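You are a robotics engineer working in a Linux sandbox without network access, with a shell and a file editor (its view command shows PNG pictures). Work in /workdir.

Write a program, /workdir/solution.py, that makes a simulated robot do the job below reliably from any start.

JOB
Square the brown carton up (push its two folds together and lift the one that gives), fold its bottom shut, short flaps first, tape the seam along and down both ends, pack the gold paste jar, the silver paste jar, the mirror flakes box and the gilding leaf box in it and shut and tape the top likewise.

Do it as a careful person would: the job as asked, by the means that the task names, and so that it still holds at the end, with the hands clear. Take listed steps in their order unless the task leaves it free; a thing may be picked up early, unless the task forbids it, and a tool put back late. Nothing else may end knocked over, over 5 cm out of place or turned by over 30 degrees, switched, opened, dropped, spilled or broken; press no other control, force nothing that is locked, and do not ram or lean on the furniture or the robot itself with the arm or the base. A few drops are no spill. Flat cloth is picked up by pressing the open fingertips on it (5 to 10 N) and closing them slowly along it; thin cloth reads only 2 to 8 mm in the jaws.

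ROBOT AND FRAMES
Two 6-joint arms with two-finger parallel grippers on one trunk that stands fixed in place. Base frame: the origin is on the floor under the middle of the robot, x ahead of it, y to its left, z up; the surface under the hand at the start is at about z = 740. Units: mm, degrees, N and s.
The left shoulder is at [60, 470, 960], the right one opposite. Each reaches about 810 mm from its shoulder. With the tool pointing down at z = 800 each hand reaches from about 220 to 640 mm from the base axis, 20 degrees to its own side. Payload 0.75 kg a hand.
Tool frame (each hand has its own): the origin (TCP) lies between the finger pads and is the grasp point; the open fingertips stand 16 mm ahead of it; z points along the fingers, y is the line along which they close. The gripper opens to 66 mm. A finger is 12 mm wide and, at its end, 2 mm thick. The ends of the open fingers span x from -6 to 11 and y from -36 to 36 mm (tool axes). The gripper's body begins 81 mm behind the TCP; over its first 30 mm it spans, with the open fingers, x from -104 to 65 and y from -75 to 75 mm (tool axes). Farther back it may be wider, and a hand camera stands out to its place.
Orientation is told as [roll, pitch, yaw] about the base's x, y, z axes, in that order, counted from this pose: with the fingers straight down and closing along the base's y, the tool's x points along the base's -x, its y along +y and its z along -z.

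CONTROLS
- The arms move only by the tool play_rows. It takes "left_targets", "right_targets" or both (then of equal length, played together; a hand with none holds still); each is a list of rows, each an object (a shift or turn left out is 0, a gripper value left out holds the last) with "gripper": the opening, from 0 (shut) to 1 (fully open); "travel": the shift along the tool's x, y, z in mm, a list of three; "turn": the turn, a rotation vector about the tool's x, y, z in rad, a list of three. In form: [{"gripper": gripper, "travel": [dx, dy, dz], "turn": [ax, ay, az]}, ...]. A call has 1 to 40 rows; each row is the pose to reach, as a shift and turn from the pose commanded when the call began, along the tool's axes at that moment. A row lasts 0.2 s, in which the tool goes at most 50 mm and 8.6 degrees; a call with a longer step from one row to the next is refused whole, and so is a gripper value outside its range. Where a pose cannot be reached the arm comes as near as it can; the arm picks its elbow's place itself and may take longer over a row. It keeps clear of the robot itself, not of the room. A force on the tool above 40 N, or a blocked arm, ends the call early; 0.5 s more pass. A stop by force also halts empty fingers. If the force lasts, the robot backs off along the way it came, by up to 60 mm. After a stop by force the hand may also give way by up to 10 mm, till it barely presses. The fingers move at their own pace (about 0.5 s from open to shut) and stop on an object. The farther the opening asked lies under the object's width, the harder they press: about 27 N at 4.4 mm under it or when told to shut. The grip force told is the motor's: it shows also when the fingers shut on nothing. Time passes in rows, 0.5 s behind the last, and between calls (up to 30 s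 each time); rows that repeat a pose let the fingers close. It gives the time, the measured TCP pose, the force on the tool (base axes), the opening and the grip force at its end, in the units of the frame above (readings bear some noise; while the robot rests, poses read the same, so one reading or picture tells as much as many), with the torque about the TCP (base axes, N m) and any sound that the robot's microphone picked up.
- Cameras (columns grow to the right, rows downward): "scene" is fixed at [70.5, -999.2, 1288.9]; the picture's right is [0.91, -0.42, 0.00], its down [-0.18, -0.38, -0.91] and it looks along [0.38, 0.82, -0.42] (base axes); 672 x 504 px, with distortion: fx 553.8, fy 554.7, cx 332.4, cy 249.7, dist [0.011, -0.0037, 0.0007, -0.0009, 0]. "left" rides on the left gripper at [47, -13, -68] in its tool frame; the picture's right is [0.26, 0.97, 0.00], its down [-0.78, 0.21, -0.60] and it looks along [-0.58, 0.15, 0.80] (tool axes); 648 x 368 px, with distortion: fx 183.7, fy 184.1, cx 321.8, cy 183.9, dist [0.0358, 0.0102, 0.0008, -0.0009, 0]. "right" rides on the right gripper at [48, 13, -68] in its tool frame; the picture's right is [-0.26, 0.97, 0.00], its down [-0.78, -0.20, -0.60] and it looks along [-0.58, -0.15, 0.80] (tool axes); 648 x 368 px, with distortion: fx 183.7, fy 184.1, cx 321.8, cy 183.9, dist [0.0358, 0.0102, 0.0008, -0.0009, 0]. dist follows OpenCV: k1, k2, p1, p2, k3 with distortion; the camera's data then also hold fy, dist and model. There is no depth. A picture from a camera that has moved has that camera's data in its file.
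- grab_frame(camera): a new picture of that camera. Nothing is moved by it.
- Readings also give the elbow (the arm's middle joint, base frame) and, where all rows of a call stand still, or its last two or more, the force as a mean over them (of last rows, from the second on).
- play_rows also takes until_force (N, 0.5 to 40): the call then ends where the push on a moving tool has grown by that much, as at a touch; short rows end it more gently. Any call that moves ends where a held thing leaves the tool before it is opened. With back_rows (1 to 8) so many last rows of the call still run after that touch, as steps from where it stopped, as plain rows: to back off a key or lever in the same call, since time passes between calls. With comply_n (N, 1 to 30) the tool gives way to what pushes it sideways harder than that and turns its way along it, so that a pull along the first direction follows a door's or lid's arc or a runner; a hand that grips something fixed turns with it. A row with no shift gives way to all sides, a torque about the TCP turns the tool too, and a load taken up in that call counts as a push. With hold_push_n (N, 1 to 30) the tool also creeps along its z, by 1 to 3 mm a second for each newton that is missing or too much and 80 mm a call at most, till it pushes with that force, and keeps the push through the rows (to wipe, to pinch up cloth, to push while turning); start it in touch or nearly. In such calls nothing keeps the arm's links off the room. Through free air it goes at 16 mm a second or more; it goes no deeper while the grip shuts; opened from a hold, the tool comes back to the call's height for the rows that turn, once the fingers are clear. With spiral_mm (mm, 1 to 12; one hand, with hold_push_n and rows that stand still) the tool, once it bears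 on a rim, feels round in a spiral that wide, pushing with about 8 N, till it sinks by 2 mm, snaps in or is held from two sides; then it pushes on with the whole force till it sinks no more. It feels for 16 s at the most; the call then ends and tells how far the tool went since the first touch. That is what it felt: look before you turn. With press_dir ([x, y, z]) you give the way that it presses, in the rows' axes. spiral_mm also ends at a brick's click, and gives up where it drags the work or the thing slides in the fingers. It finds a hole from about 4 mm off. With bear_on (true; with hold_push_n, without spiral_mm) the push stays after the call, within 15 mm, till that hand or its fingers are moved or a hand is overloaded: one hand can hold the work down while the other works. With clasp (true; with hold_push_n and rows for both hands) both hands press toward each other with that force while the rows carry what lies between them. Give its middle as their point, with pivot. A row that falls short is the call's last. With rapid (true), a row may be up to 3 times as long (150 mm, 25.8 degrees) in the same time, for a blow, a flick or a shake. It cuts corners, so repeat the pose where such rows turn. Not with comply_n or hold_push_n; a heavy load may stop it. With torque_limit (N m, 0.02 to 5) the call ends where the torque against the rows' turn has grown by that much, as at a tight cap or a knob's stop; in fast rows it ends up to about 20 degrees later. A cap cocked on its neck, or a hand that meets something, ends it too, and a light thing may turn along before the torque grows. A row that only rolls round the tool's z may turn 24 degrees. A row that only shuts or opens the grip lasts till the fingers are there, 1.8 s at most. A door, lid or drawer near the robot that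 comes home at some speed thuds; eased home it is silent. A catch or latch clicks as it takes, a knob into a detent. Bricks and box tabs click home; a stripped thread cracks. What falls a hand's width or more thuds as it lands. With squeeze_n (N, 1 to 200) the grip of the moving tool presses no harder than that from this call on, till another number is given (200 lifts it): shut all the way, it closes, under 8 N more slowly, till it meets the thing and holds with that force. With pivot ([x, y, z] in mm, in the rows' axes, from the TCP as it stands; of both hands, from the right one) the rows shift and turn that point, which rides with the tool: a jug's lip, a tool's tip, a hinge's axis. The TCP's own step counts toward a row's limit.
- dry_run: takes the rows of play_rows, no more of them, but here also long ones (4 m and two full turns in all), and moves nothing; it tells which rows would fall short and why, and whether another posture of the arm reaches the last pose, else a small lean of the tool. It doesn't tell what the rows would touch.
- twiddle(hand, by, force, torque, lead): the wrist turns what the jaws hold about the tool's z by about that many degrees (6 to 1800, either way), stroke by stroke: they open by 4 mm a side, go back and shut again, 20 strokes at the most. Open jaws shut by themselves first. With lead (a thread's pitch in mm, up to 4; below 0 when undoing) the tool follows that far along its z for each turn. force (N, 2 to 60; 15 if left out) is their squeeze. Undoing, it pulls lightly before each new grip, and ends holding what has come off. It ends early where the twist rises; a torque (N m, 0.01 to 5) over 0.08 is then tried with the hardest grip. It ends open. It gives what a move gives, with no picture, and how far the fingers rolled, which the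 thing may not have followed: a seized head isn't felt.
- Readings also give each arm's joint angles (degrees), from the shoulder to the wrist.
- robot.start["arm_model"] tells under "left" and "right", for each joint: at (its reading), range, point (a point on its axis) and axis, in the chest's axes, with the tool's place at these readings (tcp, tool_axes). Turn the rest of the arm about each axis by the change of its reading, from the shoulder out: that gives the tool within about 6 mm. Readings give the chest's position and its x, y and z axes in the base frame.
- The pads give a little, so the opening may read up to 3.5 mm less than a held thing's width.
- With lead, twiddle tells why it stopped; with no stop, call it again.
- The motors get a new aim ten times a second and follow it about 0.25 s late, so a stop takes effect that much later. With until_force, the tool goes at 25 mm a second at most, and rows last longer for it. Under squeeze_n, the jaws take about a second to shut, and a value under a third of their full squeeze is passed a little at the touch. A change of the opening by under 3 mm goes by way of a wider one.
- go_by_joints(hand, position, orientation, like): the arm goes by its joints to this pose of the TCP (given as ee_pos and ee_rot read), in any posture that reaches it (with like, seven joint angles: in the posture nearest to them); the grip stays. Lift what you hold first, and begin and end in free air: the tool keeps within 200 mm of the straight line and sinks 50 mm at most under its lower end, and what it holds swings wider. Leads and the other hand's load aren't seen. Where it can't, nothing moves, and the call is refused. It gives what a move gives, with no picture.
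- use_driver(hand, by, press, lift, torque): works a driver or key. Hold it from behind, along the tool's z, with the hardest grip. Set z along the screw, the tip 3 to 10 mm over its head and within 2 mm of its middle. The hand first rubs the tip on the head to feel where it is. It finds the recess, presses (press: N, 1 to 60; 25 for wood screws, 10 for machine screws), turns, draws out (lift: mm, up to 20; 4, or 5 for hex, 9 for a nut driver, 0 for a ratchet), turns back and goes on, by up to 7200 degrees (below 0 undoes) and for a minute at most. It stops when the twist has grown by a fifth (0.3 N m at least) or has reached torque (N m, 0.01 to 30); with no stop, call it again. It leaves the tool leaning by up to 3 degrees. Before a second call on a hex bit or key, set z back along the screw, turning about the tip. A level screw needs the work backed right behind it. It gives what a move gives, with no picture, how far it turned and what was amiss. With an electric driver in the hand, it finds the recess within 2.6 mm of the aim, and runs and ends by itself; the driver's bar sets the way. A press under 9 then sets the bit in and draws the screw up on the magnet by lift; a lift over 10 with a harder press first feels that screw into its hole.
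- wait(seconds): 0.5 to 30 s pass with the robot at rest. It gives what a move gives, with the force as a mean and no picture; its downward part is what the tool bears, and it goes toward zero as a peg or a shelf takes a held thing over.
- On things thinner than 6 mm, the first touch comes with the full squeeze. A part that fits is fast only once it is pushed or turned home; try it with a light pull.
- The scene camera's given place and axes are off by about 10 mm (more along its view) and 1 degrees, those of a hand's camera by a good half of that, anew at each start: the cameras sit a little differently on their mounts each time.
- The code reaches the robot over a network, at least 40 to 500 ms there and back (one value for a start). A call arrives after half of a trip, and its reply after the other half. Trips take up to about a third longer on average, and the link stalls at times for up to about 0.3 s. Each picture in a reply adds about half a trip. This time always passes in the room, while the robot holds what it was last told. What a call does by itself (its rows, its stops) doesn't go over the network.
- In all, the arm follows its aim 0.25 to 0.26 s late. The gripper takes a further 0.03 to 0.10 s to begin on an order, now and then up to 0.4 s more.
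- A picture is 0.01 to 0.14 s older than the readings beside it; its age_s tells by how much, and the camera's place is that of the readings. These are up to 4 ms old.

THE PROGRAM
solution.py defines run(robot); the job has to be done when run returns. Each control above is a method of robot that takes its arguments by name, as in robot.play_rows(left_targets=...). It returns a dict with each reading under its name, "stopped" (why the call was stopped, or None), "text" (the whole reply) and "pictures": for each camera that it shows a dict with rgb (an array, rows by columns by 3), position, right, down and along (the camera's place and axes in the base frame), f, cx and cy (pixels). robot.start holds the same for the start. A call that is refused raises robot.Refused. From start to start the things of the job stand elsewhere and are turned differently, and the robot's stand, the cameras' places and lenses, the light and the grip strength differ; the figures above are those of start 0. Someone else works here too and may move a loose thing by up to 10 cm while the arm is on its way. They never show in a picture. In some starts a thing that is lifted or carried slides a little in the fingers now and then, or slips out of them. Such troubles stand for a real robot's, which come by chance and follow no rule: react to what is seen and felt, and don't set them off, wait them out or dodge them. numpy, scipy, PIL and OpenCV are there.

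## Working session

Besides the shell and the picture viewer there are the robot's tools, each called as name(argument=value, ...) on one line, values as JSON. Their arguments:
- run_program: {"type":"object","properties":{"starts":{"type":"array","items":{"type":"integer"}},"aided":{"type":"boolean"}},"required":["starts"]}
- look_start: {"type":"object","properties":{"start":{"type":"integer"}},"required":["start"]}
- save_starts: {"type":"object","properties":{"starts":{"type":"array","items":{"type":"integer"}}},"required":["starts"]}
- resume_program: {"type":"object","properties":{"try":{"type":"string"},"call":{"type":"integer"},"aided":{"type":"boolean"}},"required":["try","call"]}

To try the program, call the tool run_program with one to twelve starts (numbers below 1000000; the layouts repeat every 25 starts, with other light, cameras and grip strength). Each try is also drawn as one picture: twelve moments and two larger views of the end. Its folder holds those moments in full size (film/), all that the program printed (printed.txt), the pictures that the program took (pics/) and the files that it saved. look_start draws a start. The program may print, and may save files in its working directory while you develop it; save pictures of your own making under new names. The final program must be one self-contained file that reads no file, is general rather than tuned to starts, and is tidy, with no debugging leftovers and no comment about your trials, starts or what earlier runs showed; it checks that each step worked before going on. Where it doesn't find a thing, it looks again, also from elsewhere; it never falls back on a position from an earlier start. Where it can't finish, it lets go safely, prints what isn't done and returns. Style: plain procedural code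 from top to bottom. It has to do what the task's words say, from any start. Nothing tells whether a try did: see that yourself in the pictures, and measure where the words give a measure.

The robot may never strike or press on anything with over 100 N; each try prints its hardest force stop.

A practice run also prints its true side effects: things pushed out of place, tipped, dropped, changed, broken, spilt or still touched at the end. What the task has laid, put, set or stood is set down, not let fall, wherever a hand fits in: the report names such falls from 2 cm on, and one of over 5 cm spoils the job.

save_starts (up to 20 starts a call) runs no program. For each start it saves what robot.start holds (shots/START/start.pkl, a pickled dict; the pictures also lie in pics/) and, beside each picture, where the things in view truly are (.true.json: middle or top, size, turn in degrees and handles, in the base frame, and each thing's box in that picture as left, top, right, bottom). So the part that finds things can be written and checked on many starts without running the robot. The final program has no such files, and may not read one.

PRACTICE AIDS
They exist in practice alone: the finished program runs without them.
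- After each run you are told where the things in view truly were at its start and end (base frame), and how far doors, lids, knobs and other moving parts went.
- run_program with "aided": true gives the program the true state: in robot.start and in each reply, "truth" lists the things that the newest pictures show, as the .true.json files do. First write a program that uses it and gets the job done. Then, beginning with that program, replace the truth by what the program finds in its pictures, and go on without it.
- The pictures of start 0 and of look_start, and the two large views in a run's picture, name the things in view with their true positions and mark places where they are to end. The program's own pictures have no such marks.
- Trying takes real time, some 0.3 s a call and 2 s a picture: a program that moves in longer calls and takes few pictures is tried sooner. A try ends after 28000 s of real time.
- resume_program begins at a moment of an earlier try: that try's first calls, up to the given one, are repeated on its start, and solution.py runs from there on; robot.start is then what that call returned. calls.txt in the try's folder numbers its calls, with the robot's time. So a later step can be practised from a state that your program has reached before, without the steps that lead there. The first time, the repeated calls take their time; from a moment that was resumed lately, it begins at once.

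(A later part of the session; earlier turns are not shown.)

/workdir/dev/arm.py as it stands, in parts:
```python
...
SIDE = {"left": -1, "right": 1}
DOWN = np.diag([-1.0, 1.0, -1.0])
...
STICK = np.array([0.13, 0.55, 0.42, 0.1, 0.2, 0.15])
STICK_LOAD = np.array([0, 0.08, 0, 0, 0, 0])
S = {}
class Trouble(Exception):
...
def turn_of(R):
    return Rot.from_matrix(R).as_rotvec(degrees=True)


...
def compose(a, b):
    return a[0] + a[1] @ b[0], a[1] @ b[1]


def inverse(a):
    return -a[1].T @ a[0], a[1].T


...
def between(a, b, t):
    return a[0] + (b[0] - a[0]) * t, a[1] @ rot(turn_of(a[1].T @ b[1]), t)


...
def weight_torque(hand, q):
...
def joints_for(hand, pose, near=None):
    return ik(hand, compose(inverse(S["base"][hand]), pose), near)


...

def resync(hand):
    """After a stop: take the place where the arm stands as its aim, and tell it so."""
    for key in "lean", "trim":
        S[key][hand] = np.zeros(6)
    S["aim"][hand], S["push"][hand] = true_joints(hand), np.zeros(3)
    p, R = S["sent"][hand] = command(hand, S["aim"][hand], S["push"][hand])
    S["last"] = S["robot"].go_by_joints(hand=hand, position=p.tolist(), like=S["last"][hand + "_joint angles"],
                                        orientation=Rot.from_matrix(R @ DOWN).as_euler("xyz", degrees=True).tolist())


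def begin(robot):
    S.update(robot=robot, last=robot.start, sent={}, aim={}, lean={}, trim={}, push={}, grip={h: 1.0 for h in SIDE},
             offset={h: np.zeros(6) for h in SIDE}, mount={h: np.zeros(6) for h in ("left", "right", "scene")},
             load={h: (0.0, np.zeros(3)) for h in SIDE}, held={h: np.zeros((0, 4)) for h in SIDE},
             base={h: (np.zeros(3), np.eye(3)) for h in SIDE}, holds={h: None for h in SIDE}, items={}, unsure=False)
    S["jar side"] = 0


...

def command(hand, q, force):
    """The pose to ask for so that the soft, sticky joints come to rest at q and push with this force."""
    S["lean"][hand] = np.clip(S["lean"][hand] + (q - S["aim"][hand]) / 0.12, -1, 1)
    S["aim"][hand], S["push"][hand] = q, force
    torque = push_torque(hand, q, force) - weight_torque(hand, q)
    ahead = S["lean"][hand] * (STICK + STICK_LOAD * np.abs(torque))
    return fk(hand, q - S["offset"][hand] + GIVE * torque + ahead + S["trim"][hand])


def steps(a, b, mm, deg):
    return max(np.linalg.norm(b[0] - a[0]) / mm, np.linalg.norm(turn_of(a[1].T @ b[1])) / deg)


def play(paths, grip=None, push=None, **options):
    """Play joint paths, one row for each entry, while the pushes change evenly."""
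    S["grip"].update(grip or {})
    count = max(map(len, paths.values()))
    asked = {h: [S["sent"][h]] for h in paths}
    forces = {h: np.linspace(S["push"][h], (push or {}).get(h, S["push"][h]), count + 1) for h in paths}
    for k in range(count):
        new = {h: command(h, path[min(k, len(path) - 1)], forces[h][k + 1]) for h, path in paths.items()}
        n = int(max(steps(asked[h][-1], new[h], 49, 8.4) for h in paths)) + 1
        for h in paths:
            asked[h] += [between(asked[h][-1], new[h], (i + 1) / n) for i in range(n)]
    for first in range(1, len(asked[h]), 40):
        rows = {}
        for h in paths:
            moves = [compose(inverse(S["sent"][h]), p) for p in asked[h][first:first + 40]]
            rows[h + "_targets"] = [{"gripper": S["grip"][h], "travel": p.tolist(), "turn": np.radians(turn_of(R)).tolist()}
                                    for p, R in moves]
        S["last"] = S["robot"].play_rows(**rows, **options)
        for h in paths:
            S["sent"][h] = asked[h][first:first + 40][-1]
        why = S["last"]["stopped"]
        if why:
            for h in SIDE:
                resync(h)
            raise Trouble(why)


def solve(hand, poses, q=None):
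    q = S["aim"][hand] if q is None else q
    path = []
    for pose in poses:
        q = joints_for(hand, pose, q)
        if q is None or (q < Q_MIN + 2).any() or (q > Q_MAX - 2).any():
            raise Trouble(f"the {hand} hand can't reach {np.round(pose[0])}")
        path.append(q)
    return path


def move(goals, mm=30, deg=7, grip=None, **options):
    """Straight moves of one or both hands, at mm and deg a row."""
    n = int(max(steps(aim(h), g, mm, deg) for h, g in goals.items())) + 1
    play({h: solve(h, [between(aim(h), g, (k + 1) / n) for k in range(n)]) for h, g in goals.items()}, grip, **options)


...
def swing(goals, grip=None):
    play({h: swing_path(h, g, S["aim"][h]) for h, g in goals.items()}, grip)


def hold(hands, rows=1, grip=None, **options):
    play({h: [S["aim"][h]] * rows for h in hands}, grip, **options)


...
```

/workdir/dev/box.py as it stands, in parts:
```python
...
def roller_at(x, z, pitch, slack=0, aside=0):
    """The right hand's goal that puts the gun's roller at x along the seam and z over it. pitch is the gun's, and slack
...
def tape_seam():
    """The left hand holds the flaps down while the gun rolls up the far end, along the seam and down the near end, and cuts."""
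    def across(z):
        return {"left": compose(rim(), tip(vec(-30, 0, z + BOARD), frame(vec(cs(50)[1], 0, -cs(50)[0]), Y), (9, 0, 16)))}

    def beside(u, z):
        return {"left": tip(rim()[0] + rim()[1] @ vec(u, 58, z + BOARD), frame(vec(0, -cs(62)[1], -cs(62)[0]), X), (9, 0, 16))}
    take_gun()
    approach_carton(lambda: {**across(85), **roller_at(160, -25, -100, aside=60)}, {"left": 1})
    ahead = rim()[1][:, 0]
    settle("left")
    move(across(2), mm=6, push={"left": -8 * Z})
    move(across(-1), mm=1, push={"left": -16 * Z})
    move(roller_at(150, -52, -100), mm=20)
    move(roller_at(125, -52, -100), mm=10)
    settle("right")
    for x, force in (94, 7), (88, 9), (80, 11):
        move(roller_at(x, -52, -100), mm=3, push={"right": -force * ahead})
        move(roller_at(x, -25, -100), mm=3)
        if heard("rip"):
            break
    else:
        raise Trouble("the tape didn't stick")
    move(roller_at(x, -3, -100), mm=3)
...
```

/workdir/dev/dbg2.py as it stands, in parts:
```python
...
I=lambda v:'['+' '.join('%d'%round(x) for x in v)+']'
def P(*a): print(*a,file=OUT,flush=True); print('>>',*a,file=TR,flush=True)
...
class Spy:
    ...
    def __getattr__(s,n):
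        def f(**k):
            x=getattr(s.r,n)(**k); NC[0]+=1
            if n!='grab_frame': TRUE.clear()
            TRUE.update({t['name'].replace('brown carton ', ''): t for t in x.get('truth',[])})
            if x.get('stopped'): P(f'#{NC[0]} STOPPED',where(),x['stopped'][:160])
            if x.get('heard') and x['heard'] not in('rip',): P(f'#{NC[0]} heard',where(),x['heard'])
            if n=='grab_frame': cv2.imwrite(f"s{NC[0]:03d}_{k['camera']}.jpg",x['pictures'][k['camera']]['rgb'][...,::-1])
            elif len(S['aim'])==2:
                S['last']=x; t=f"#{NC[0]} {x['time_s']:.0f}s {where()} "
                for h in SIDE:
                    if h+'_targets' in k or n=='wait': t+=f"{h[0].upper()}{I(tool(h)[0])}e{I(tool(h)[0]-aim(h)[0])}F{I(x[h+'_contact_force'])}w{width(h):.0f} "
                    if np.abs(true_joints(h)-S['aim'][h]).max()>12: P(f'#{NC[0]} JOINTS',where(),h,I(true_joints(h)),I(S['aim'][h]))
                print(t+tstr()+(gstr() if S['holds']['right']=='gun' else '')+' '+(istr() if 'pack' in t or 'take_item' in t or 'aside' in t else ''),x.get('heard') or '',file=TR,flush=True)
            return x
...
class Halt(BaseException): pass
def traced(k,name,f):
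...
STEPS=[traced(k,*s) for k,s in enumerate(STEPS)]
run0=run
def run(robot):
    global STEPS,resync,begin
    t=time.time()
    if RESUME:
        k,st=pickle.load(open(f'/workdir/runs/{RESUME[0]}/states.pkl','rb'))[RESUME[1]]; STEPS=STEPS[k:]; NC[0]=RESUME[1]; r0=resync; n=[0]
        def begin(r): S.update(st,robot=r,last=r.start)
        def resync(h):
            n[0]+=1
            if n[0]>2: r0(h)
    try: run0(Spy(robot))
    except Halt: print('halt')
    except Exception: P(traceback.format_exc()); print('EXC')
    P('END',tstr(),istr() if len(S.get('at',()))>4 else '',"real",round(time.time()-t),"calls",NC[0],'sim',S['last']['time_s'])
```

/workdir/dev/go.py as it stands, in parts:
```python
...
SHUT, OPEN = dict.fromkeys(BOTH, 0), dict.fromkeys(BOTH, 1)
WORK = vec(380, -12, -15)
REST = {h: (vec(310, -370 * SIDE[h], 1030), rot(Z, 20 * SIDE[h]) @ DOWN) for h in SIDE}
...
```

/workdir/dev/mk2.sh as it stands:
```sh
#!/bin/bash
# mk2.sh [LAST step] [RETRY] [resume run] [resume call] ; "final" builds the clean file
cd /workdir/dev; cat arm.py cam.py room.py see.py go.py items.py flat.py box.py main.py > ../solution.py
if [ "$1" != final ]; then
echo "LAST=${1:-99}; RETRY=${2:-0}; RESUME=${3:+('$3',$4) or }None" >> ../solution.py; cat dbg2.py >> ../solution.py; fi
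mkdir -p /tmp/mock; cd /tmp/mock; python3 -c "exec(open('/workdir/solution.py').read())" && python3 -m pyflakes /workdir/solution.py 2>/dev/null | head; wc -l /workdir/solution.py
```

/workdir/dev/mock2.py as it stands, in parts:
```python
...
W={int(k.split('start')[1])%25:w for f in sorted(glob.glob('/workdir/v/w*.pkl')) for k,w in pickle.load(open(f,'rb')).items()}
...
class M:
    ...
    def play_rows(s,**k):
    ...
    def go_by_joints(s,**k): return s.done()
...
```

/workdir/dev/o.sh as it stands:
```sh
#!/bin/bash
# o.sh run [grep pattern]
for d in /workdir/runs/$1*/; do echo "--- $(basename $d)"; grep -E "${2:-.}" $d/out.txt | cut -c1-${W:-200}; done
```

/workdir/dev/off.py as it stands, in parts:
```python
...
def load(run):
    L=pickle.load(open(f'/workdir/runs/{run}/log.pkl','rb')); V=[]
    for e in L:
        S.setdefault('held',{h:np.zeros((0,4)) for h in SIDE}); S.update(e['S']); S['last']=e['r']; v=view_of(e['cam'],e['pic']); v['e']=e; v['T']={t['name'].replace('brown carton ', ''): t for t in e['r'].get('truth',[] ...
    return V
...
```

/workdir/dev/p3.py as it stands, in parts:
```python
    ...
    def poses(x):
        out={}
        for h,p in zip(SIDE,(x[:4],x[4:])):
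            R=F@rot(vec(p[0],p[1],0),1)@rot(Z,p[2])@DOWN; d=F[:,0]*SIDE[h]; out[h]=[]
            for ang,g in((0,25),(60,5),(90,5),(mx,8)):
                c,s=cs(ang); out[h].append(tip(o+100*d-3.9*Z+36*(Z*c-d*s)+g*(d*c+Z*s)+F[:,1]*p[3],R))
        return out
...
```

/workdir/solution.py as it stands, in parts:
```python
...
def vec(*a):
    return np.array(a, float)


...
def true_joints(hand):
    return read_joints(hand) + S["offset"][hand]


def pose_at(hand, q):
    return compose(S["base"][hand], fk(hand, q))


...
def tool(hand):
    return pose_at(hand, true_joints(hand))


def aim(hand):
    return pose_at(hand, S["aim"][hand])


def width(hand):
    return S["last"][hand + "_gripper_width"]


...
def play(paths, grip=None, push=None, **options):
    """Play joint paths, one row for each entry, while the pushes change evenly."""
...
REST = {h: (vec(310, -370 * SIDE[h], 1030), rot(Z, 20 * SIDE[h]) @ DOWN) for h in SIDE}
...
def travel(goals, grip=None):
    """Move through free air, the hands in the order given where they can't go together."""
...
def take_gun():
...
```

View /workdir/runs/045_start55/film.png

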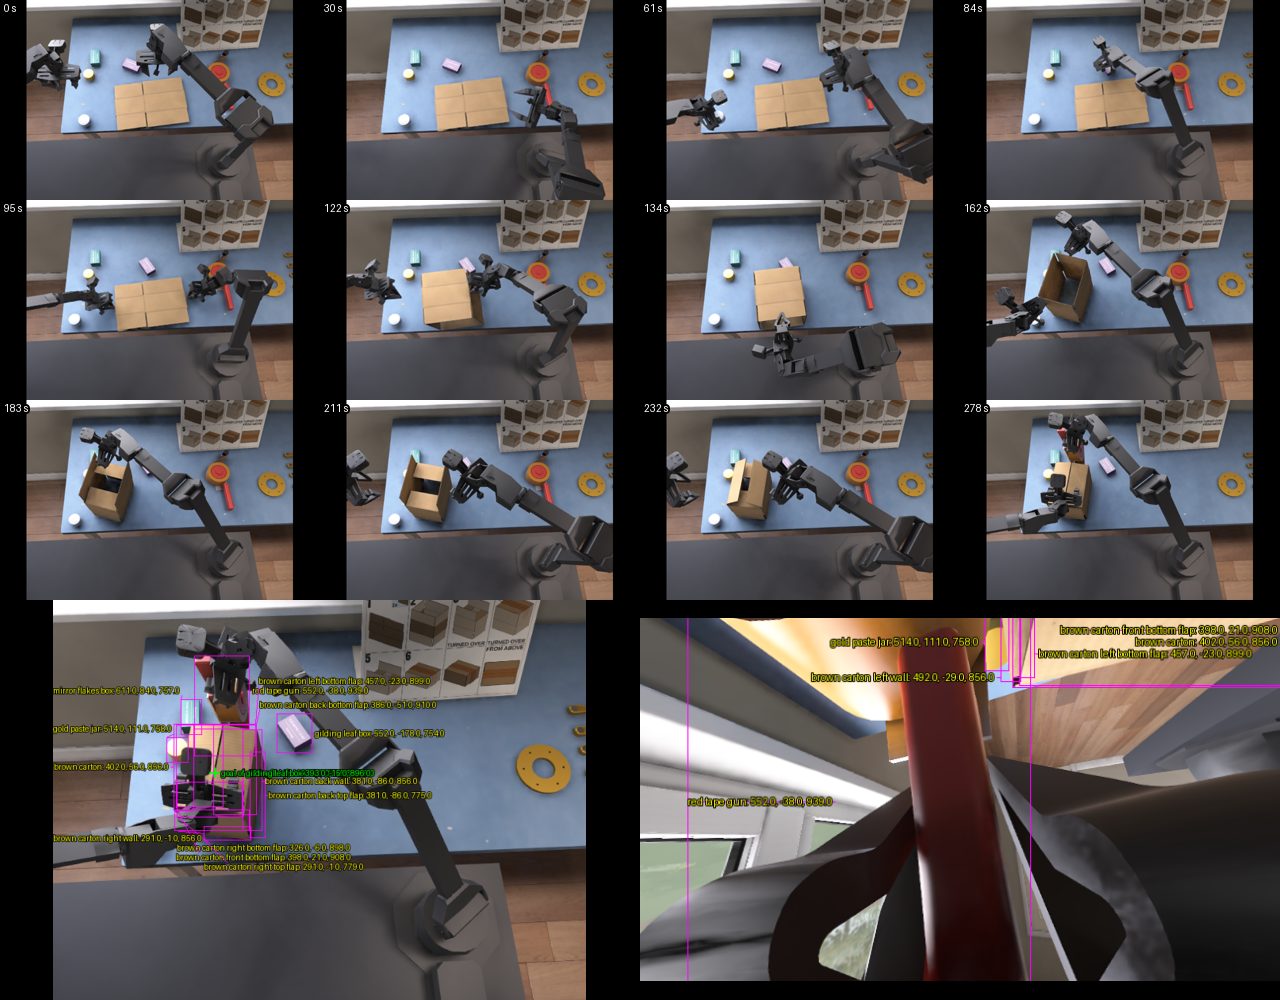

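```bash
cd /workdir/dev; cat > h.py <<'E'
import pickle,sys,glob
for f in 'arm cam room see go items flat box main'.split(): exec(compile(open(f'/workdir/dev/{f}.py').read(),f+'.py','exec'))
np.set_printoptions(precision=1, suppress=True, linewidth=200)
class R0: start={}
begin(R0)
def fits(run):
    V={};out=[]
    with open(glob.glob(f'/workdir/runs/{run}/fits.pkl')[0],'rb') as f:
        while 1:
            try: k,d=pickle.load(f)
            except EOFError: break
            if k=='view': V[d['id']]=d
            else: d['kind']=k; d['views']=[V[i] for i in d['views']]; out.append(d)
    return out
def states(run): return pickle.load(open(glob.glob(f'/workdir/runs/{run}/states.pkl')[0],'rb'))
E
cat > p7.py <<'E'
exec(open('h.py').read())
for run in '045_start55','045_start57':
    S.update(fits(run)[-1]['S'])
    for a in (160,-25,-100,0,60),(150,-52,-100),(125,-52,-100),(94,-52,-100),(94,-3,-100),(109,10,-100),(41,11,-106,6),(-85,11,-106,6),(-98,11,-140,6),(-113,-45,-143,-6):
        g=roller_at(*a)['right']; q=joints_for('right',g); print(a,g[0],q,weight_torque('right',q),g[1][:,2])
E
python3 p7.py; cat e22.py e21.py | head -60; grep -h "" /workdir/runs/02[6-9]_start7/out.txt | cut -c1-170 | head -24
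```

```text
(160, -25, -100, 0, 60) [ 539.3  -81.6 1094.5] [ 31.4  33.2  45.8  29.3  67.9 -58.4] [ 0.  11.3  5.8 -0.7  0.9  0.1] [ 0.2  0.7 -0.7]
(150, -52, -100) [ 537.3  -20.8 1067.5] [ 37.1  43.4  32.8  25.6  67.9 -51.8] [ 0.  12.2  5.8 -0.6  1.   0.1] [ 0.2  0.7 -0.7]
(125, -52, -100) [ 512.5  -17.5 1067.5] [ 39.   36.5  45.4  25.6  62.  -52.6] [ 0.  11.7  5.9 -0.5  1.   0.1] [ 0.2  0.7 -0.7]
(94, -52, -100) [ 481.7  -13.4 1067.5] [ 41.5  30.3  56.   25.1  56.9 -52.1] [ 0.  11.1  6.  -0.5  1.   0.1] [ 0.2  0.7 -0.7]
(94, -3, -100) [ 481.7  -13.4 1116.5] [ 41.5  32.8  42.3  22.7  67.2 -47. ] [ 0.  11.2  5.8 -0.5  1.   0.1] [ 0.2  0.7 -0.7]
(109, 10, -100) [ 496.6  -15.4 1129.5] [ 40.3  39.   28.4  22.4  74.6 -45.1] [ 0.  11.6  5.6 -0.5  1.1  0.1] [ 0.2  0.7 -0.7]
(41, 11, -106, 6) [ 408.4   -3.7 1129.3] [ 48.5  20.6  59.8  18.9  59.8 -42. ] [ 0.  10.1  6.  -0.4  1.1  0.1] [ 0.2  0.7 -0.7]
(-85, 11, -106, 6) [ 283.5   12.9 1129.3] [ 63.6   7.9  78.    7.8  50.9 -25.8] [ 0.   8.7  6.1 -0.1  1.2  0.1] [ 0.2  0.7 -0.7]
(-98, 11, -140, 6) [ 156.6   29.7 1079.3] [ 93.7   6.2  97.2 -58.8  47.1  23.5] [0.  8.1 5.7 1.2 0.2 0.1] [ 0.6  0.6 -0.5]
(-113, -45, -143, -6) [ 131.7   33.1 1013.5] [100.7  14.9 104.7 -82.7  54.2  43.6] [ 0.   8.4  5.   1.4 -0.7  0.2] [ 0.7  0.6 -0.4]
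(160, -25, -100, 0, 60) [ 542.1  -95.5 1094.5] [ 29.9  31.5  49.2  29.6  66.7 -59.5] [ 0.  11.1  5.8 -0.7  0.9  0.1] [ 0.2  0.7 -0.7]
(150, -52, -100) [ 541.2  -34.7 1067.5] [ 35.6  40.7  38.2  26.   65.6 -53.2] [ 0.  12.   5.9 -0.6  1.   0.1] [ 0.2  0.7 -0.7]
(125, -52, -100) [ 516.5  -30.9 1067.5] [ 37.5  34.6  49.1  25.9  60.5 -53.6] [ 0.  11.5  6.  -0.5  1.   0.1] [ 0.2  0.7 -0.7]
(94, -52, -100) [ 485.9  -26.3 1067.5] [ 40.1  28.8  58.9  25.4  55.8 -52.9] [ 0.  11.   6.  -0.5  1.   0.1] [ 0.2  0.7 -0.7]
(94, -3, -100) [ 485.9  -26.3 1116.5] [ 40.1  30.7  46.2  22.9  65.6 -47.9] [ 0.  11.1  5.9 -0.5  1.   0.1] [ 0.2  0.7 -0.7]
(109, 10, -100) [ 500.7  -28.5 1129.5] [ 38.8  35.9  34.7  22.7  72.  -46.4] [ 0.  11.4  5.7 -0.5  1.   0.1] [ 0.2  0.7 -0.7]
(41, 11, -106, 6) [ 412.7  -15.2 1129.3] [ 47.1  19.1  62.4  19.1  58.8 -42.4] [ 0.   9.9  6.  -0.4  1.1  0.1] [ 0.2  0.7 -0.7]
(-85, 11, -106, 6) [ 288.2    3.7 1129.3] [ 62.4   6.8  79.9   7.7  50.2 -25.7] [ 0.   8.5  6.1 -0.1  1.2  0.1] [ 0.2  0.7 -0.7]
(-98, 11, -140, 6) [ 161.6   22.9 1079.3] [ 93.    5.6  98.6 -59.3  47.3  24.4] [0.  7.9 5.7 1.2 0.2 0.1] [ 0.6  0.6 -0.5]
(-113, -45, -143, -6) [ 136.8   26.7 1013.5] [100.1  14.5 105.9 -82.8  54.7  44.4] [ 0.   8.3  4.9  1.4 -0.7  0.2] [ 0.7  0.6 -0.4]
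def experiment():
    restore('029_start7',177); B=('left','right'); h='right'
    o,F=vec(428,-130,905.3),rot(Z,-45); a,b=F[:,0],F[:,1]; g=lambda *k:{h:gun_at(o,a,*k)}
    move({'left':(aim('left')[0]+vec(0,30,30),aim('left')[1])},push={'left':0*Z})
    look('left',o+vec(10,190,60),o-a*90); look('left',o+vec(50,90,130),o); grep('x')
def experiment():
    restore('028_start7',154); B=('left','right'); h='right'
    o,F=vec(408.5,-115.7,905.3),rot(Z,-50); a,b=F[:,0],F[:,1]; g=lambda *k:{h:gun_at(o,a,*k)}
    c,s=cs(62); RL=frame(-Y*s-Z*c,X); L=lambda x,z:{'left':tip(o+a*x+b*58+z*Z,RL,(9,0,16))}
    move(L(0,8)); move(L(0,-1),mm=2,push={'left':-16*Z})
    move(g(-20,11,-106,6),mm=6); grep('-20'); move(g(-85,11,-106,6),mm=6); grep('-85'); shot('left')
    move(g(-90,11,-120,6),mm=10,deg=3); grep('lean'); move(g(-98,11,-140,6),mm=10,deg=3); grep('lean')
    move(g(-100,12,-140,-6),mm=5,deg=2,push={h:0*Z}); grep('hang'); shot('scene')
    move(g(-113,8,-140,-6),mm=3); move(g(-116,-2,-140,-6),mm=3); grep('corner')
    move(g(-114,-10,-142,-6),mm=3,push={h:5*a}); grep('wall'); move(g(-114,-35,-142,-6),mm=3); grep('wall'); move(g(-114,-62,-142,-6),mm=3); grep('wall'); shot('scene')
    for psi in(-135,-130,-125,-120,-112):
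        move(g(-114-max(0,psi+132)*.44,-62,psi,-6),mm=6,deg=2); grep(f'cut{psi}')
    shot('scene'); move(g(-150,-50,-112,-6),mm=6,push={h:0*Z}); grep('away'); shot('scene')
#125 329s pressed: L [385. -90. 929.] e[ 0.6 -1.5  6.4] F[ 2. -3. 11.] w65.9 ton[353, -162, 856] y-50 t90 gun[430, -448, 911] y20 t8 wall 89.3 B:l89,r89,f78,b77 T:l0,b6  
   carton [ 408.  -116.3  856.3] u [ 65. -76.  -0.] v [  -0.   -0. -100.]
#126 336s hang: R [ 538. -249. 1156.] e[-0.2  0.1 -2.3] F[-10.  -5. -10.] w21.6 ton[352, -163, 856] y-50 t90 gun[544, -279, 1091] y-50 t90 wall 89.3 B:l89,r89,f84,b84 T:l
     gun turn [-2.3  0.4  0. ] roller off [-0.5 -2.2  0.7] roller [ 525.4 -259.1  943.1] []
#127 337s ready: R [ 505. -209. 1073.] e[ 0.2  0.2 -0.9] F[ 8.  6. -1.] w21.6 ton[352, -163, 856] y-50 t90 gun[511, -240, 1008] y-51 t90 wall 89.3 B:l89,r89,f84,b84 T:l0,
     gun turn [1.  0.1 0.3] roller off [ 0.   1.6 -0.6] roller [ 495.  -220.3  859.7] []
#130 339s near: R [ 493. -195. 1071.] e[-0.7  0.4 -2.1] F[ 9.  6. -2.] w21.6 ton[352, -163, 856] y-50 t90 gun[498, -225, 1007] y-51 t90 wall 89.3 B:l89,r89,f84,b84 T:l0,f
     gun turn [ 1.  -0.  -0.6] roller off [-1.2 -1.7 -0.5] roller [ 480.8 -203.7  859.1] []
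#131 341s touch: R [ 491. -192. 1072.] e[-1.2  1.2 -2. ] F[ 8.  3. -4.] w21.6 ton[352, -163, 856] y-50 t90 gun[498, -224, 1007] y-51 t90 wall 89.3 B:l89,r89,f84,b84 T:l0,
     gun turn [ 0.5  0.1 -0.2] roller off [-0.1  0.5 -0.8] roller [ 482.2 -205.1  858.6] []
time_s: 340.6
left_ee_pos: [380.4, -93.1, 924.2]
left_ee_rot: [3.6, -50.1, -54.6]
left_contact_force: [-0.8, 2.5, 8.2]
left_ft_torque: [-0.07, -0.09, -0.02]
left_gripper_width: 65.9
left_grasp_force: 0.3
left_joint angles: [63.6, 35.3, 0.0, 77.9, -31.5, 20.2, 35.7]
left_elbow: [159.1, 271.0, 1170.0]
   carton [ 407.  -117.   856.3] u [ 65. -76.  -0.] v [  -0.    0. -100.]
#132 343s roll: R [ 491. -191. 1096.] e[-0.8  2.  -2.7] F[  2.  -1. -10.] w21.6 ton[352, -163, 856] y-50 t90 gun[498, -223, 1032] y-53 t89 wall 89.3 B:l89,r89,f84,b84 T:l
     gun turn [-1.7  0.1 -0.1] roller off [-0.7  0.3  1.1] roller [ 480.2 -206.5  883.6] []
#133 345s corner: R [ 491. -191. 1116.] e[-1.3  2.5 -2.5] F[ 1. -2. -9.] w21.6 ton[352, -163, 856] y-50 t90 gun[497, -223, 1052] y-52 t90 wall 89.3 B:l89,r89,f84,b84 T:l0
     gun turn [ 1.4 -0.  -0.1] roller off [-0.6  0.4 -0.5] roller [ 481.  -204.2  903.6] []
```

```bash
cd /workdir/dev; python3 - <<'E'
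s=open('dbg2.py').read()
s=s.replace("    try: run0(Spy(robot))","    if 'experiment' in globals(): STEPS=[traced(0,'exp',experiment),traced(999,'end',None)]\n    try: run0(Spy(robot))")
s=s.replace("w{width(h):.0f} \"","w{width(h):.0f} q{true_joints(h)[2]:.0f} \"")
open('dbg2.py','w').write(s)
E
cat > x1.py <<'E'
def experiment():
    take_gun()
    travel({'left':REST['left']})
    q0=vec(-15,20,75,25,50,-52)
    travel({'right':pose_at('right',q0)})
    def at(q2):
        return vec(-15,20+(75-q2)*.5,q2,25,50+(75-q2)*.5,-52)
    def go(q2,rate):
        a=S['aim']['right']; b=at(q2); n=int(np.abs(a-b).max()/rate)+1
        try: play({'right':[a+(b-a)*(k+1)/n for k in range(n)]}); P('ok',q2,rate,S['last']['right_contact_force'],I(tool('right')[0]-aim('right')[0])); return 1
        except Trouble: P('STOP',q2,rate,true_joints('right'))
    for q2 in 65,55,48,42,36,30:
        for rate in 2,4,7.5:
            go(q2,rate) and go(q2+18,rate)
E
./mk2.sh 99 0 045_start55 145; cat x1.py >> ../solution.py
```

```text
1798 /workdir/solution.py
```

resume_program(try="045_start55", call=145, aided=true)

```text
start 55: the program ran to its end; ended at 329 s after 58 calls; force stops 5, the hardest at 40 N; side effects: kit gun is still touched; picture: runs/046_start55/film.png
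truly, at the start (base frame, mm): brown carton middle [350.0, -120.0, 742.0], turned -85.0 degrees; gold paste jar middle [514.0, 111.0, 758.0], turned 76.0 degrees; brown carton inside top [310.0, -123.0, 813.0], turned -85.0 degrees; silver paste jar middle [278.0, 116.0, 758.0], turned 64.0 degrees; mirror flakes box middle [611.0, 84.0, 757.0], turned 2.0 degrees; gilding leaf box middle [560.0, -101.0, 754.0], turned -116.0 degrees; brown carton back wall middle [362.0, -259.0, 751.0], turned to 178.0 degrees (shut 90.0, open 0.0); brown carton back bottom flap middle [281.0, -266.0, 751.0], turned to 0.0 degrees (shut 90.0, open 0.0); brown carton back top flap middle [443.0, -252.0, 751.0], turned to 0.0 degrees (shut 90.0, open 0.0); brown carton left wall middle [347.0, -90.0, 748.0], turned to 2.0 degrees (shut 90.0, open 0.0); brown carton left top flap middle [424.0, -83.0, 748.0], turned to 0.0 degrees (shut 90.0, open 0.0); brown carton front bottom flap middle [269.0, -126.0, 742.0], turned to 0.0 degrees (shut 90.0, open 0.0); brown carton left bottom flap middle [270.0, -96.0, 748.0], turned to 0.0 degrees (shut 90.0, open 0.0); brown carton front top flap middle [431.0, -113.0, 742.0], turned to 0.0 degrees (shut 90.0, open 0.0); red tape gun middle [450.0, -538.0, 769.0], turned 3.0 degrees
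truly, at the end (base frame, mm): brown carton middle [402.0, 57.0, 856.0], turned 172.0 degrees; gold paste jar middle [514.0, 111.0, 758.0], turned 76.0 degrees; brown carton inside top [393.0, -14.0, 896.0], turned 172.0 degrees; silver paste jar middle [283.0, 160.0, 758.0], turned 42.0 degrees; mirror flakes box middle [611.0, 84.0, 757.0], turned 2.0 degrees; gilding leaf box middle [552.0, -178.0, 754.0], turned -150.0 degrees; red tape gun middle [691.0, -598.0, 960.0], turned -120.0 degrees; carton leaflet middle [744.0, -560.0, 873.0], turned -87.0 degrees; brown carton front bottom flap middle [398.0, 29.0, 924.0], turned to 51.7 degrees (shut 90.0, open 0.0); brown carton right bottom flap middle [326.0, -6.0, 898.0], turned to 90.0 degrees (shut 90.0, open 0.0); brown carton right wall middle [291.0, 0.0, 856.0], turned to 89.1 degrees (shut 90.0, open 0.0); brown carton front top flap middle [402.0, 56.0, 775.0], turned to 1.0 degrees (shut 90.0, open 0.0); brown carton left bottom flap middle [457.0, -23.0, 899.0], turned to 88.9 degrees (shut 90.0, open 0.0); brown carton back bottom flap middle [385.0, -57.0, 924.0], turned to 52.0 degrees (shut 90.0, open 0.0); brown carton right top flap middle [291.0, 0.0, 779.0], turned to -0.0 degrees (shut 90.0, open 0.0); mirror ring middle [430.0, -795.0, 744.0], turned -90.0 degrees
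truly, parts that move: brown carton back wall turns from 90 (shut) to 0 (open) degrees: 178 at the start, 45 to 178 on the way, 90.9 at the end; brown carton back bottom flap turns from 90 (shut) to 0 (open) degrees: 0 at the start, -9.1 to 90.4 on the way, 52 at the end; brown carton back top flap turns from 90 (shut) to 0 (open) degrees: 0 at the start, -0.8 to 0.4 on the way, -0.2 at the end; brown carton left wall turns from 90 (shut) to 0 (open) degrees: 2 at the start, 2 to 135 on the way, 89.1 at the end; brown carton left top flap turns from 90 (shut) to 0 (open) degrees: 0 at the start, 0 to 0 on the way, -0 at the end; brown carton front bottom flap turns from 90 (shut) to 0 (open) degrees: 0 at the start, -1.1 to 90.4 on the way, 51.7 at the end; brown carton left bottom flap turns from 90 (shut) to 0 (open) degrees: 0 at the start, 0 to 151.8 on the way, 88.9 at the end; brown carton front top flap turns from 90 (shut) to 0 (open) degrees: 0 at the start, 0 to 2.3 on the way, 1 at the end
halt
```

```bash
cd /workdir; W=110 dev/o.sh 046
```

```text
--- 046_start55
== #145 232s exp C[0 0 0 0 0 0] B:,,, T:,,, 
  #147 gun [448 -540 4] moved[1 2 0] sh0.67 err[2.1 0.8 1.1]
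ok 65 2 [-10.7, 3.6, -8.4] [1 2 -4]
ok 83 2 [10.8, -3.4, -3.0] [1 2 -4]
ok 65 4 [-11.0, 3.1, -8.2] [1 1 -4]
ok 83 4 [10.1, -2.4, -2.7] [2 2 -4]
ok 65 7.5 [-10.1, 2.2, -7.0] [0 1 -5]
ok 83 7.5 [11.0, -3.7, -4.1] [1 1 -5]
ok 55 2 [-13.4, 3.2, -8.6] [1 2 -5]
ok 73 2 [7.2, -1.7, -5.0] [1 2 -5]
ok 55 4 [-12.7, 2.8, -8.2] [0 2 -5]
ok 73 4 [11.9, -2.4, -2.2] [1 2 -4]
ok 55 7.5 [-11.9, 3.5, -7.2] [1 1 -4]
ok 73 7.5 [12.5, -4.5, -2.6] [2 1 -4]
ok 48 2 [-13.9, 3.1, -9.1] [1 1 -4]
ok 66 2 [13.1, -3.0, -1.3] [1 2 -5]
ok 48 4 [-14.0, 3.6, -9.2] [1 1 -5]
ok 66 4 [13.2, -3.7, -1.4] [1 2 -5]
ok 48 7.5 [-12.9, 3.7, -9.0] [0 2 -5]
#173 STOPPED  stopped in row 3 (right hand): the arm was blocked; the commanded pose is now the measured one
STOP 66 7.5 [-14.9  31.3  64.9  24.8  55.6 -51.9]
ok 42 2 [-14.7, 4.2, -9.4] [0 0 -3]
ok 60 2 [14.7, -4.4, -1.0] [1 -1 -3]
ok 42 4 [-14.4, 3.9, -9.2] [-1 -2 -2]
ok 60 4 [13.3, -4.8, -1.3] [0 -1 -2]
ok 42 7.5 [-14.9, 3.8, -9.8] [0 -1 -2]
#181 STOPPED  stopped in row 3 (right hand): the force on the tool passed its limit at 40 N (the readings are 
STOP 60 7.5 [-15.1  36.3  54.   25.1  60.8 -51.8]
ok 36 2 [-15.9, 3.7, -9.9] [1 0 -3]
#185 STOPPED  stopped in row 7 (right hand): the force on the tool passed its limit at 40 N (the readings are 
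STOP 54 2 [-15.   39.6  45.   24.6  65.4 -51.2]
ok 36 4 [-1.7, 0.8, -7.8] [0 1 6]
ok 54 4 [16.5, -4.0, -0.6] [1 1 -3]
ok 36 7.5 [-15.8, 4.4, -10.1] [0 0 -2]
#191 STOPPED  stopped in row 3 (right hand): the force on the tool passed its limit at 40 N (the readings are 
STOP 54 7.5 [-15.   38.5  48.2  24.9  63.9 -51.3]
ok 30 2 [-15.9, 3.5, -10.1] [0 0 -3]
#195 STOPPED  stopped in row 6 (right hand): the force on the tool passed its limit at 40 N (the readings are 
STOP 48 2 [-15.   43.4  36.4  24.8  69.8 -51.3]
ok 30 4 [0.2, 0.2, -8.3] [0 0 2]
ok 48 4 [16.8, -4.8, 1.0] [1 0 -2]
ok 30 7.5 [-15.2, 3.4, -9.9] [0 0 -2]
#201 STOPPED  stopped in row 3 (right hand): the force on the tool passed its limit at 40 N (the readings are 
STOP 48 7.5 [-15.   41.8  41.4  25.   67.1 -51.6]
== #203 329s end C[390 -16 -8 91 116 0] B:89,90,52,52 T:,-0,1, 
END C[390 -16 -8 91 116 0] B:89,90,52,52 T:,-0,1,  real 90 calls 203 sim 329.3
```

```bash
cd /workdir/dev; python3 - <<'E'
s=open('arm.py').read()
a=s.index('def resync(hand):'); b=s.index('def begin(robot):')
s=s[:a]+'''def resend(hand):
    p, R = S["sent"][hand]
    S["last"] = S["robot"].go_by_joints(hand=hand, position=p.tolist(), like=S["last"][hand + "_joint angles"],
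                                        orientation=Rot.from_matrix(R @ DOWN).as_euler("xyz", degrees=True).tolist())


def resync(hand):
    """Take the place where the arm stands as its aim, and tell it so."""
    for key in "lean", "trim":
        S[key][hand] = np.zeros(6)
    S["aim"][hand] = true_joints(hand)
    S["sent"][hand] = command(hand, S["aim"][hand], np.zeros(3))
    resend(hand)


'''+s[b:]
a=s.index('def play(paths'); b=s.index('def solve(hand')
s=s[:a]+'''def send(poses):
    """Play rows that lead through these poses. Gives the reason if the call was stopped."""
    rows = {}
    for h in poses:
        moves = [compose(inverse(S["sent"][h]), pose) for pose in poses[h]]
        rows[h + "_targets"] = [{"gripper": S["grip"][h], "travel": p.tolist(), "turn": np.radians(turn_of(R)).tolist()} for p, R in moves]
    S["last"] = S["robot"].play_rows(**rows)
    S["sent"].update({h: poses[h][-1] for h in poses})
    return S["last"]["stopped"]


def pace(hand, a, b):
    """The rows that a joint step takes; a stretched or laden arm goes slowly."""
    laden = S["load"][hand][0] > 0
    return max(abs(b[1] - a[1]) / 2.4, abs(b[2] - a[2]) / 4.5) * (laden or min(a[2], b[2]) < 50)


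def play(paths, grip=None, push=None):
    """Play joint paths while the pushes change evenly. Friction in the joints reads as force, and a stop comes from how
    much that reading changes within a call, so a strained arm is eased in a call of its own first."""
    strained = [h for h in paths if np.linalg.norm(S["last"][h + "_contact_force"] + S["push"][h]) > 14]
    for h in strained:
        S["lean"][h] = np.zeros(6)
    why = strained and send({h: [command(h, S["aim"][h], S["push"][h])] for h in strained})
    S["grip"].update(grip or {})
    count = max(map(len, paths.values()))
    paths = {h: np.array(path + path[-1:] * (count - len(path))) for h, path in paths.items()}
    push = {h: (push or {}).get(h, S["push"][h]) for h in paths}
    forces = {h: np.linspace(S["push"][h], push[h], count + 1) for h in paths}
    asked = {h: [S["sent"][h]] for h in paths}
    for k in range(count):
        n = max(pace(h, S["aim"][h], paths[h][k]) for h in paths)
        new = {h: command(h, paths[h][k], forces[h][k + 1]) for h in paths}
        n = int(max(n, *(steps(asked[h][-1], new[h], 49, 8.4) for h in paths))) + 1
        for h in paths:
            asked[h] += [between(asked[h][-1], new[h], (i + 1) / n) for i in range(n)]
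    for first in range(1, len(asked[h]), 40):
        why = why or send({h: asked[h][first:first + 40] for h in paths})
    if why:
        for h in SIDE:
            (resync if h in paths else resend)(h)
        if "left the tool" not in why or any(S["holds"].values()):
            raise Trouble(why)
        k = np.argmin(sum(np.abs(paths[h] - S["aim"][h]).sum(1) for h in paths))
        play({h: list(paths[h][k:]) for h in paths}, push=push)


'''+s[b:]
s=s.replace(', **options','').replace("        path.append(q)\n    return path\n\n\ndef move(goals, mm=30, deg=7, grip=None):","        path.append(q)\n    return path\n\n\ndef move(goals, mm=30, deg=7, grip=None, push=None):")
s=s.replace("for h, g in goals.items()}, grip)\n\n\ndef swing_path","for h, g in goals.items()}, grip, push)\n\n\ndef swing_path")
s=s.replace('''def hold(hands, rows=1, grip=None):
    play({h: [S["aim"][h]] * rows for h in hands}, grip)''','''def hold(hands, rows=1, grip=None, push=None):
    play({h: [S["aim"][h]] * rows for h in hands}, grip, push)''')
open('arm.py','w').write(s)
E
grep -n "grip, push\|push=None" arm.py; cat mock2.py
```

```text
222:def play(paths, grip=None, push=None):
263:def move(goals, mm=30, deg=7, grip=None, push=None):
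266:    play({h: solve(h, [between(aim(h), g, (k + 1) / n) for k in range(n)]) for h, g in goals.items()}, grip, push)
289:def hold(hands, rows=1, grip=None, push=None):
290:    play({h: [S["aim"][h]] * rows for h in hands}, grip, push)
"""kinematic dry run of the whole job with ideal vision: mock2.py [starts]"""
import os; os.environ['OMP_NUM_THREADS']=os.environ['OPENBLAS_NUM_THREADS']='1'
import sys,pickle,time,traceback,copy,glob
from multiprocessing import Pool
for f in 'arm cam room see go items flat box'.split(): exec(compile(open(f'/workdir/dev/{f}.py').read(),f'/workdir/dev/{f}.py','exec'))
np.set_printoptions(precision=0,suppress=True,linewidth=200)
W={int(k.split('start')[1])%25:w for f in sorted(glob.glob('/workdir/v/w*.pkl')) for k,w in pickle.load(open(f,'rb')).items()}
OUT=[]; where=lambda:'>'.join(f'{f.name}' for f in traceback.extract_stack() if f.filename[-7:] in('flat.py','tems.py','/box.py') or f.name in('travel','look_at'))[-40:]+':%d'%[f.lineno for f in traceback.extract_stack() if f.filename[-7:] in('flat.py','tems.py','/box.py')][-1]
class M:
    def __init__(s,n): s.start=pickle.load(open(f'/workdir/shots/{n}/start.pkl','rb')); s.r=dict(s.start,stopped=None,heard='rip snap'); s.n=0; s.pics=0
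    def done(s):
        for h in S['aim']:
            q=S['aim'][h]-S['offset'][h]; p,R=fk(h,q); s.r[h+'_joint angles']=list(np.insert(q,2,0))
            s.r[h+'_ee_pos']=list(p); s.r[h+'_ee_rot']=list(Rot.from_matrix(R@DOWN).as_euler('xyz',degrees=True))
        return dict(s.r)
    def play_rows(s,**k):
        w=where(); s.n+=1
        for h in SIDE:
            q=np.delete(s.r[h+'_joint angles'],2); jump=0
            for row in k.get(h+'_targets',[]):
                q1=ik(h,compose(S['sent'][h],(np.array(row['travel']),rot(np.degrees(row['turn']),1))),q)
                if q1 is None: OUT.append(f'unreach {h} {w}'); break
                if row is not k[h+'_targets'][0]: jump=max(jump,np.abs(q1-q).max())
                q=q1
                if row['gripper'] or not S['holds'][h]: s.r[h+'_gripper_width']=max(66*row['gripper'],48 if 'take_item' in w else 21 if 'take_gun' in w else 3 if 'stand_up' in w else 0)
            if jump>24: OUT.append(f'jump{jump:.0f} {h} {w}')
        s.r['time_s']+=.8+.2*max(len(k.get(h+'_targets',[])) for h in SIDE); return s.done()
    def go_by_joints(s,**k): return s.done()
    def wait(s,seconds): s.r['time_s']+=seconds; return s.done()
def look(*n): S['robot'].pics+=len(n); return [0]
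def fit_carton(x,v,wide=1): return x,1
def find(what,at,*a): return at
play0=play
def play(paths,*a,**k):
    w=where(); full={h:paths.get(h,[S['aim'][h]]) for h in SIDE}; g=arm_gap(full,30)
    if g<5: OUT.append(f'arms{g:.0f} {w}')
    for h,p in paths.items():
        op=66*S['grip'][h]; c=clearance(h,p,[STAND],op)
        if c<8: OUT.append(f'stand{c:.0f} {h} {w}')
        c=clearance(h,p,things(),op) if 'travel' in w else clearance(h,p,things('carton'),op,12) if 'item' not in w and 'aside' not in w else 99
        if c<4: OUT.append(f'near{c:.0f} {h} {w}')
        q=np.array(p); e=min((q-Q_MIN).min(),(Q_MAX-q).min())
        if e<2: OUT.append(f'limit{e:.0f} {h} {w}')
    if os.environ.get('V') and os.environ['V'] in w: OUT.append(f'\n{w} '+str({h[0]:(len(p),p[-1]) for h,p in paths.items()}).replace('array',''))
    play0(paths,*a,**k)
for nm in('put_aside','slide_flat','raise_fold'):
    def mk(nm,f):
        def g(*a):
            b=copy.deepcopy(S['items']); f(*a); OUT.append(f"[{a[0][:3]} {S['home'][0][0]} {b[a[0]][:2]}>{S['items'][a[0]][:2]}]" if nm=='put_aside' else f"[{nm[:5]} {S['at'][:3]}]")
        return g
    globals()[nm]=mk(nm,globals()[nm])
def job(n):
    OUT.clear(); t=time.time(); m=M(n); begin(m); S.update(copy.deepcopy(W[n])); set_carton('lying',np.r_[W[n]['flat'],2.2])
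    for h,p in SURVEY.items(): resync(h); S['aim'][h]=joints_for(h,(vec(*p[-1][:3]),slant(np.eye(3),*p[-1][3:]))); S['sent'][h]=command(h,S['aim'][h],0*Z)
    S['last']=m.done()
    try:
        for name,f in STEPS[1:]: f()
    except Trouble as e: OUT.append(f'TROUBLE {name}: {e} '+str([(f.name,f.lineno) for f in traceback.extract_tb(e.__traceback__)][1:5]))
    except Exception: OUT.append(traceback.format_exc()[-600:])
    return f"L{n} cpu{time.time()-t:.0f} sim{m.r['time_s']:.0f} calls{m.n} pics{m.pics}",list(dict.fromkeys(OUT))
if __name__=='__main__':
    seen=set()
    for h,o in Pool(2).imap(job,[int(a) for a in sys.argv[1:]] or sorted(W)):
        print(h,'; '.join(x for x in o if x not in seen).replace('.',''),flush=True); seen|=set(o)
```

```bash
cd /workdir/dev; python3 - <<'E'
s=open('arm.py').read()
s=s.replace('''def command(hand, q, force):''','''def command(hand, q, force, eased=False):''').replace('''ahead = S["lean"][hand] * (STICK + STICK_LOAD * np.abs(torque))''','''ahead = S["lean"][hand] * (STICK + STICK_LOAD * np.abs(torque)) * (not eased)''')
s=s.replace('''    strained = [h for h in paths if np.linalg.norm(S["last"][h + "_contact_force"] + S["push"][h]) > 14]
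    for h in strained:
        S["lean"][h] = np.zeros(6)
    why = strained and send({h: [command(h, S["aim"][h], S["push"][h])] for h in strained})
''','''    strained = [h for h in paths if np.linalg.norm(S["last"][h + "_contact_force"] + S["push"][h]) > 14]
    why = strained and send({h: [command(h, S["aim"][h], S["push"][h], True)] for h in strained})
''')
open('arm.py','w').write(s)
s=open('go.py').read().replace('WORK = vec(380, -12, -15)','WORK = vec(376, -30, -19)'); open('go.py','w').write(s)
s=open('box.py').read()
s=s.replace('roller_at(160, -25, -100, aside=60)','roller_at(145, -40, -100, aside=60)').replace('''    move(roller_at(150, -52, -100), mm=20)
    move(roller_at(125, -52, -100), mm=10)
''','''    move(roller_at(128, -52, -100), mm=12)
''')
open('box.py','w').write(s)
s=open('mock2.py').read()
s=s.replace("OUT=[]; where","""for f in sorted(glob.glob('/workdir/runs/*/states.pkl')):
    if int(f.split('/')[3][:3])>43:
        for k,st in pickle.load(open(f,'rb')).values():
            if k==1: W[int(f.split('start')[1].split('/')[0])%25]={**{k:st[k] for k in('room','clutter','gun','items','offset','base','mount')},'flat':st['at'][:3]}
OUT=[]; where""")
s=s.replace("        if e<2: OUT","        if q[:,2].min()<(44 if S['load'][h][0] else 28): OUT.append(f'elbow{q[:,2].min():.0f} {h} {w}')\n        if e<2: OUT")
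s=s.replace("seen|=set(o)","seen|=set(map(key,o))").replace("if x not in seen","if key(x) not in seen").replace("    seen=set()","    seen=set(); import re; key=lambda x:x if x[0] in '[T' else re.sub(r'^([a-z]+)-?\\d+',r'\\1',x)")
open('mock2.py','w').write(s)
E
time python3 mock2.py
```

```text
L0 cpu6 sim681 calls279 pics101 [gil l [405 117]>[490 220]]; [slide [430   0 -78]]; [raise [432 -10 -78]]; arms4 tape_seam>travel:225; arms2 shut_flaps>hold_short_and_fold_long:100; arms4 shut_flaps>hold_short_and_fold_long>fold:37
L1 cpu10 sim791 calls320 pics113 [mir r [504 -11]>[ 310 -330]]; [slide [ 339 -124  -39]]; [sil l [474 143]>[470 180]]; [mir r [ 310 -330]>[270  80]]; [mir l [270  80]>[270 150]]; [slide [ 410 -100 -104]]; [raise [ 408 -110 -104]]
L3 cpu7 sim396 calls167 pics65 [sil l [565 -47]>[550 180]]; [mir l [452 -39]>[370 170]]; [gol r [374 -50]>[ 390 -410]]; [slide [ 362 -136  -28]]; [mir l [370 170]>[350 190]]; [gol r [ 390 -410]>[ 390 -430]]; [slide [ 410 -100  -78]]; [raise [ 412 -110  -78]]; near3 right tape_seam>travel:205; TROUBLE turn it over: the right hand can't reach [ 344 -116  910] [('turn_over', 270), ('solve', 256)]
L5 cpu3 sim322 calls125 pics47 [sil l [276 121]>[340 170]]; [gil r [ 559 -103]>[ 550 -180]]; [raise [ 349 -132  -85]]
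L7 cpu7 sim723 calls286 pics97 [sil l [449 139]>[470 160]]; [gol l [341 169]>[290 170]]; [raise [356 -38 -97]]; elbow27 left pack:325
L8 cpu8 sim740 calls310 pics107 [mir l [542  42]>[540  90]]; [gil r [ 602 -100]>[ 600 -280]]; [gol r [438  64]>[ 580 -200]]; [sil r [329  91]>[ 580 -370]]; [slide [ 411 -160  -91]]; [raise [ 411 -170  -91]]
L11 cpu5 sim323 calls123 pics51 [gol l [430 135]>[370 190]]; [slide [ 410  -20 -104]]; [raise [ 408  -30 -104]]
L14 cpu5 sim363 calls150 pics57 [sil r [582 -75]>[ 580 -230]]; [gil l [447  39]>[480 150]]; [gol l [291  87]>[290 140]]; [mir r [300 -34]>[ 610 -320]]; [slide [ 404 -140  -85]]; [raise [ 405 -150  -85]]
L15 cpu5 sim330 calls139 pics55 [gil r [602 -21]>[ 560 -190]]; [sil l [410  68]>[370 190]]; [gol l [310  99]>[280 150]]; stand8 right tape_seam>take_gun>travel:150; stand5 right tape_seam>take_gun:157; stand5 right tape_seam>take_gun:159; stand5 right tape_seam>take_gun:161; stand5 right tape_seam>take_gun:163; stand5 right tape_seam>take_gun:170; stand6 right tape_seam>put_gun_back>travel:175; stand5 right tape_seam>put_gun_back:176; stand5 right tape_seam>put_gun_back:178; stand5 right tape_seam>put_gun_back:180; stand5 right tape_seam>put_gun_back:181
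L17 cpu9 sim761 calls303 pics105 [sil l [479  53]>[510 150]]; [mir l [387  74]>[610 150]]; [gil r [432 -74]>[ 600 -200]]; [slide [ 410 -180  -90]]; [raise [ 410 -190  -90]]
L18 cpu9 sim714 calls290 pics103 [sil r [ 471 -103]>[ 650 -260]]; [gol l [350 -65]>[520 110]]; [slide [ 412 -166  -62]]; [raise [ 417 -175  -62]]; elbow27 left pack>take_item>travel:42
L19 cpu7 sim721 calls283 pics101 [gol l [463 108]>[440 250]]; [slide [ 410  -40 -104]]; [raise [ 408  -50 -104]]
L21 cpu8 sim699 calls288 pics103 [gil l [525 179]>[570 220]]; [mir l [410 168]>[590 300]]; [slide [ 410    0 -104]]; [raise [ 408  -10 -104]]; elbow27 left pack:326
L22 cpu7 sim731 calls292 pics103 [mir l [428  64]>[360 170]]; [sil l [334  85]>[540 170]]; [slide [ 450 -120  -90]]; [raise [ 450 -130  -90]]; near-6 left pack>travel:315
L23 cpu7 sim731 calls300 pics105 [sil l [316  92]>[510 120]]; [mir r [425 -71]>[ 270 -270]]; [gol l [311 -76]>[590 120]]; [slide [ 451 -123  -75]]; [raise [ 454 -132  -75]]
real	0m54.317s
user	1m42.918s
sys	0m0.615s
```

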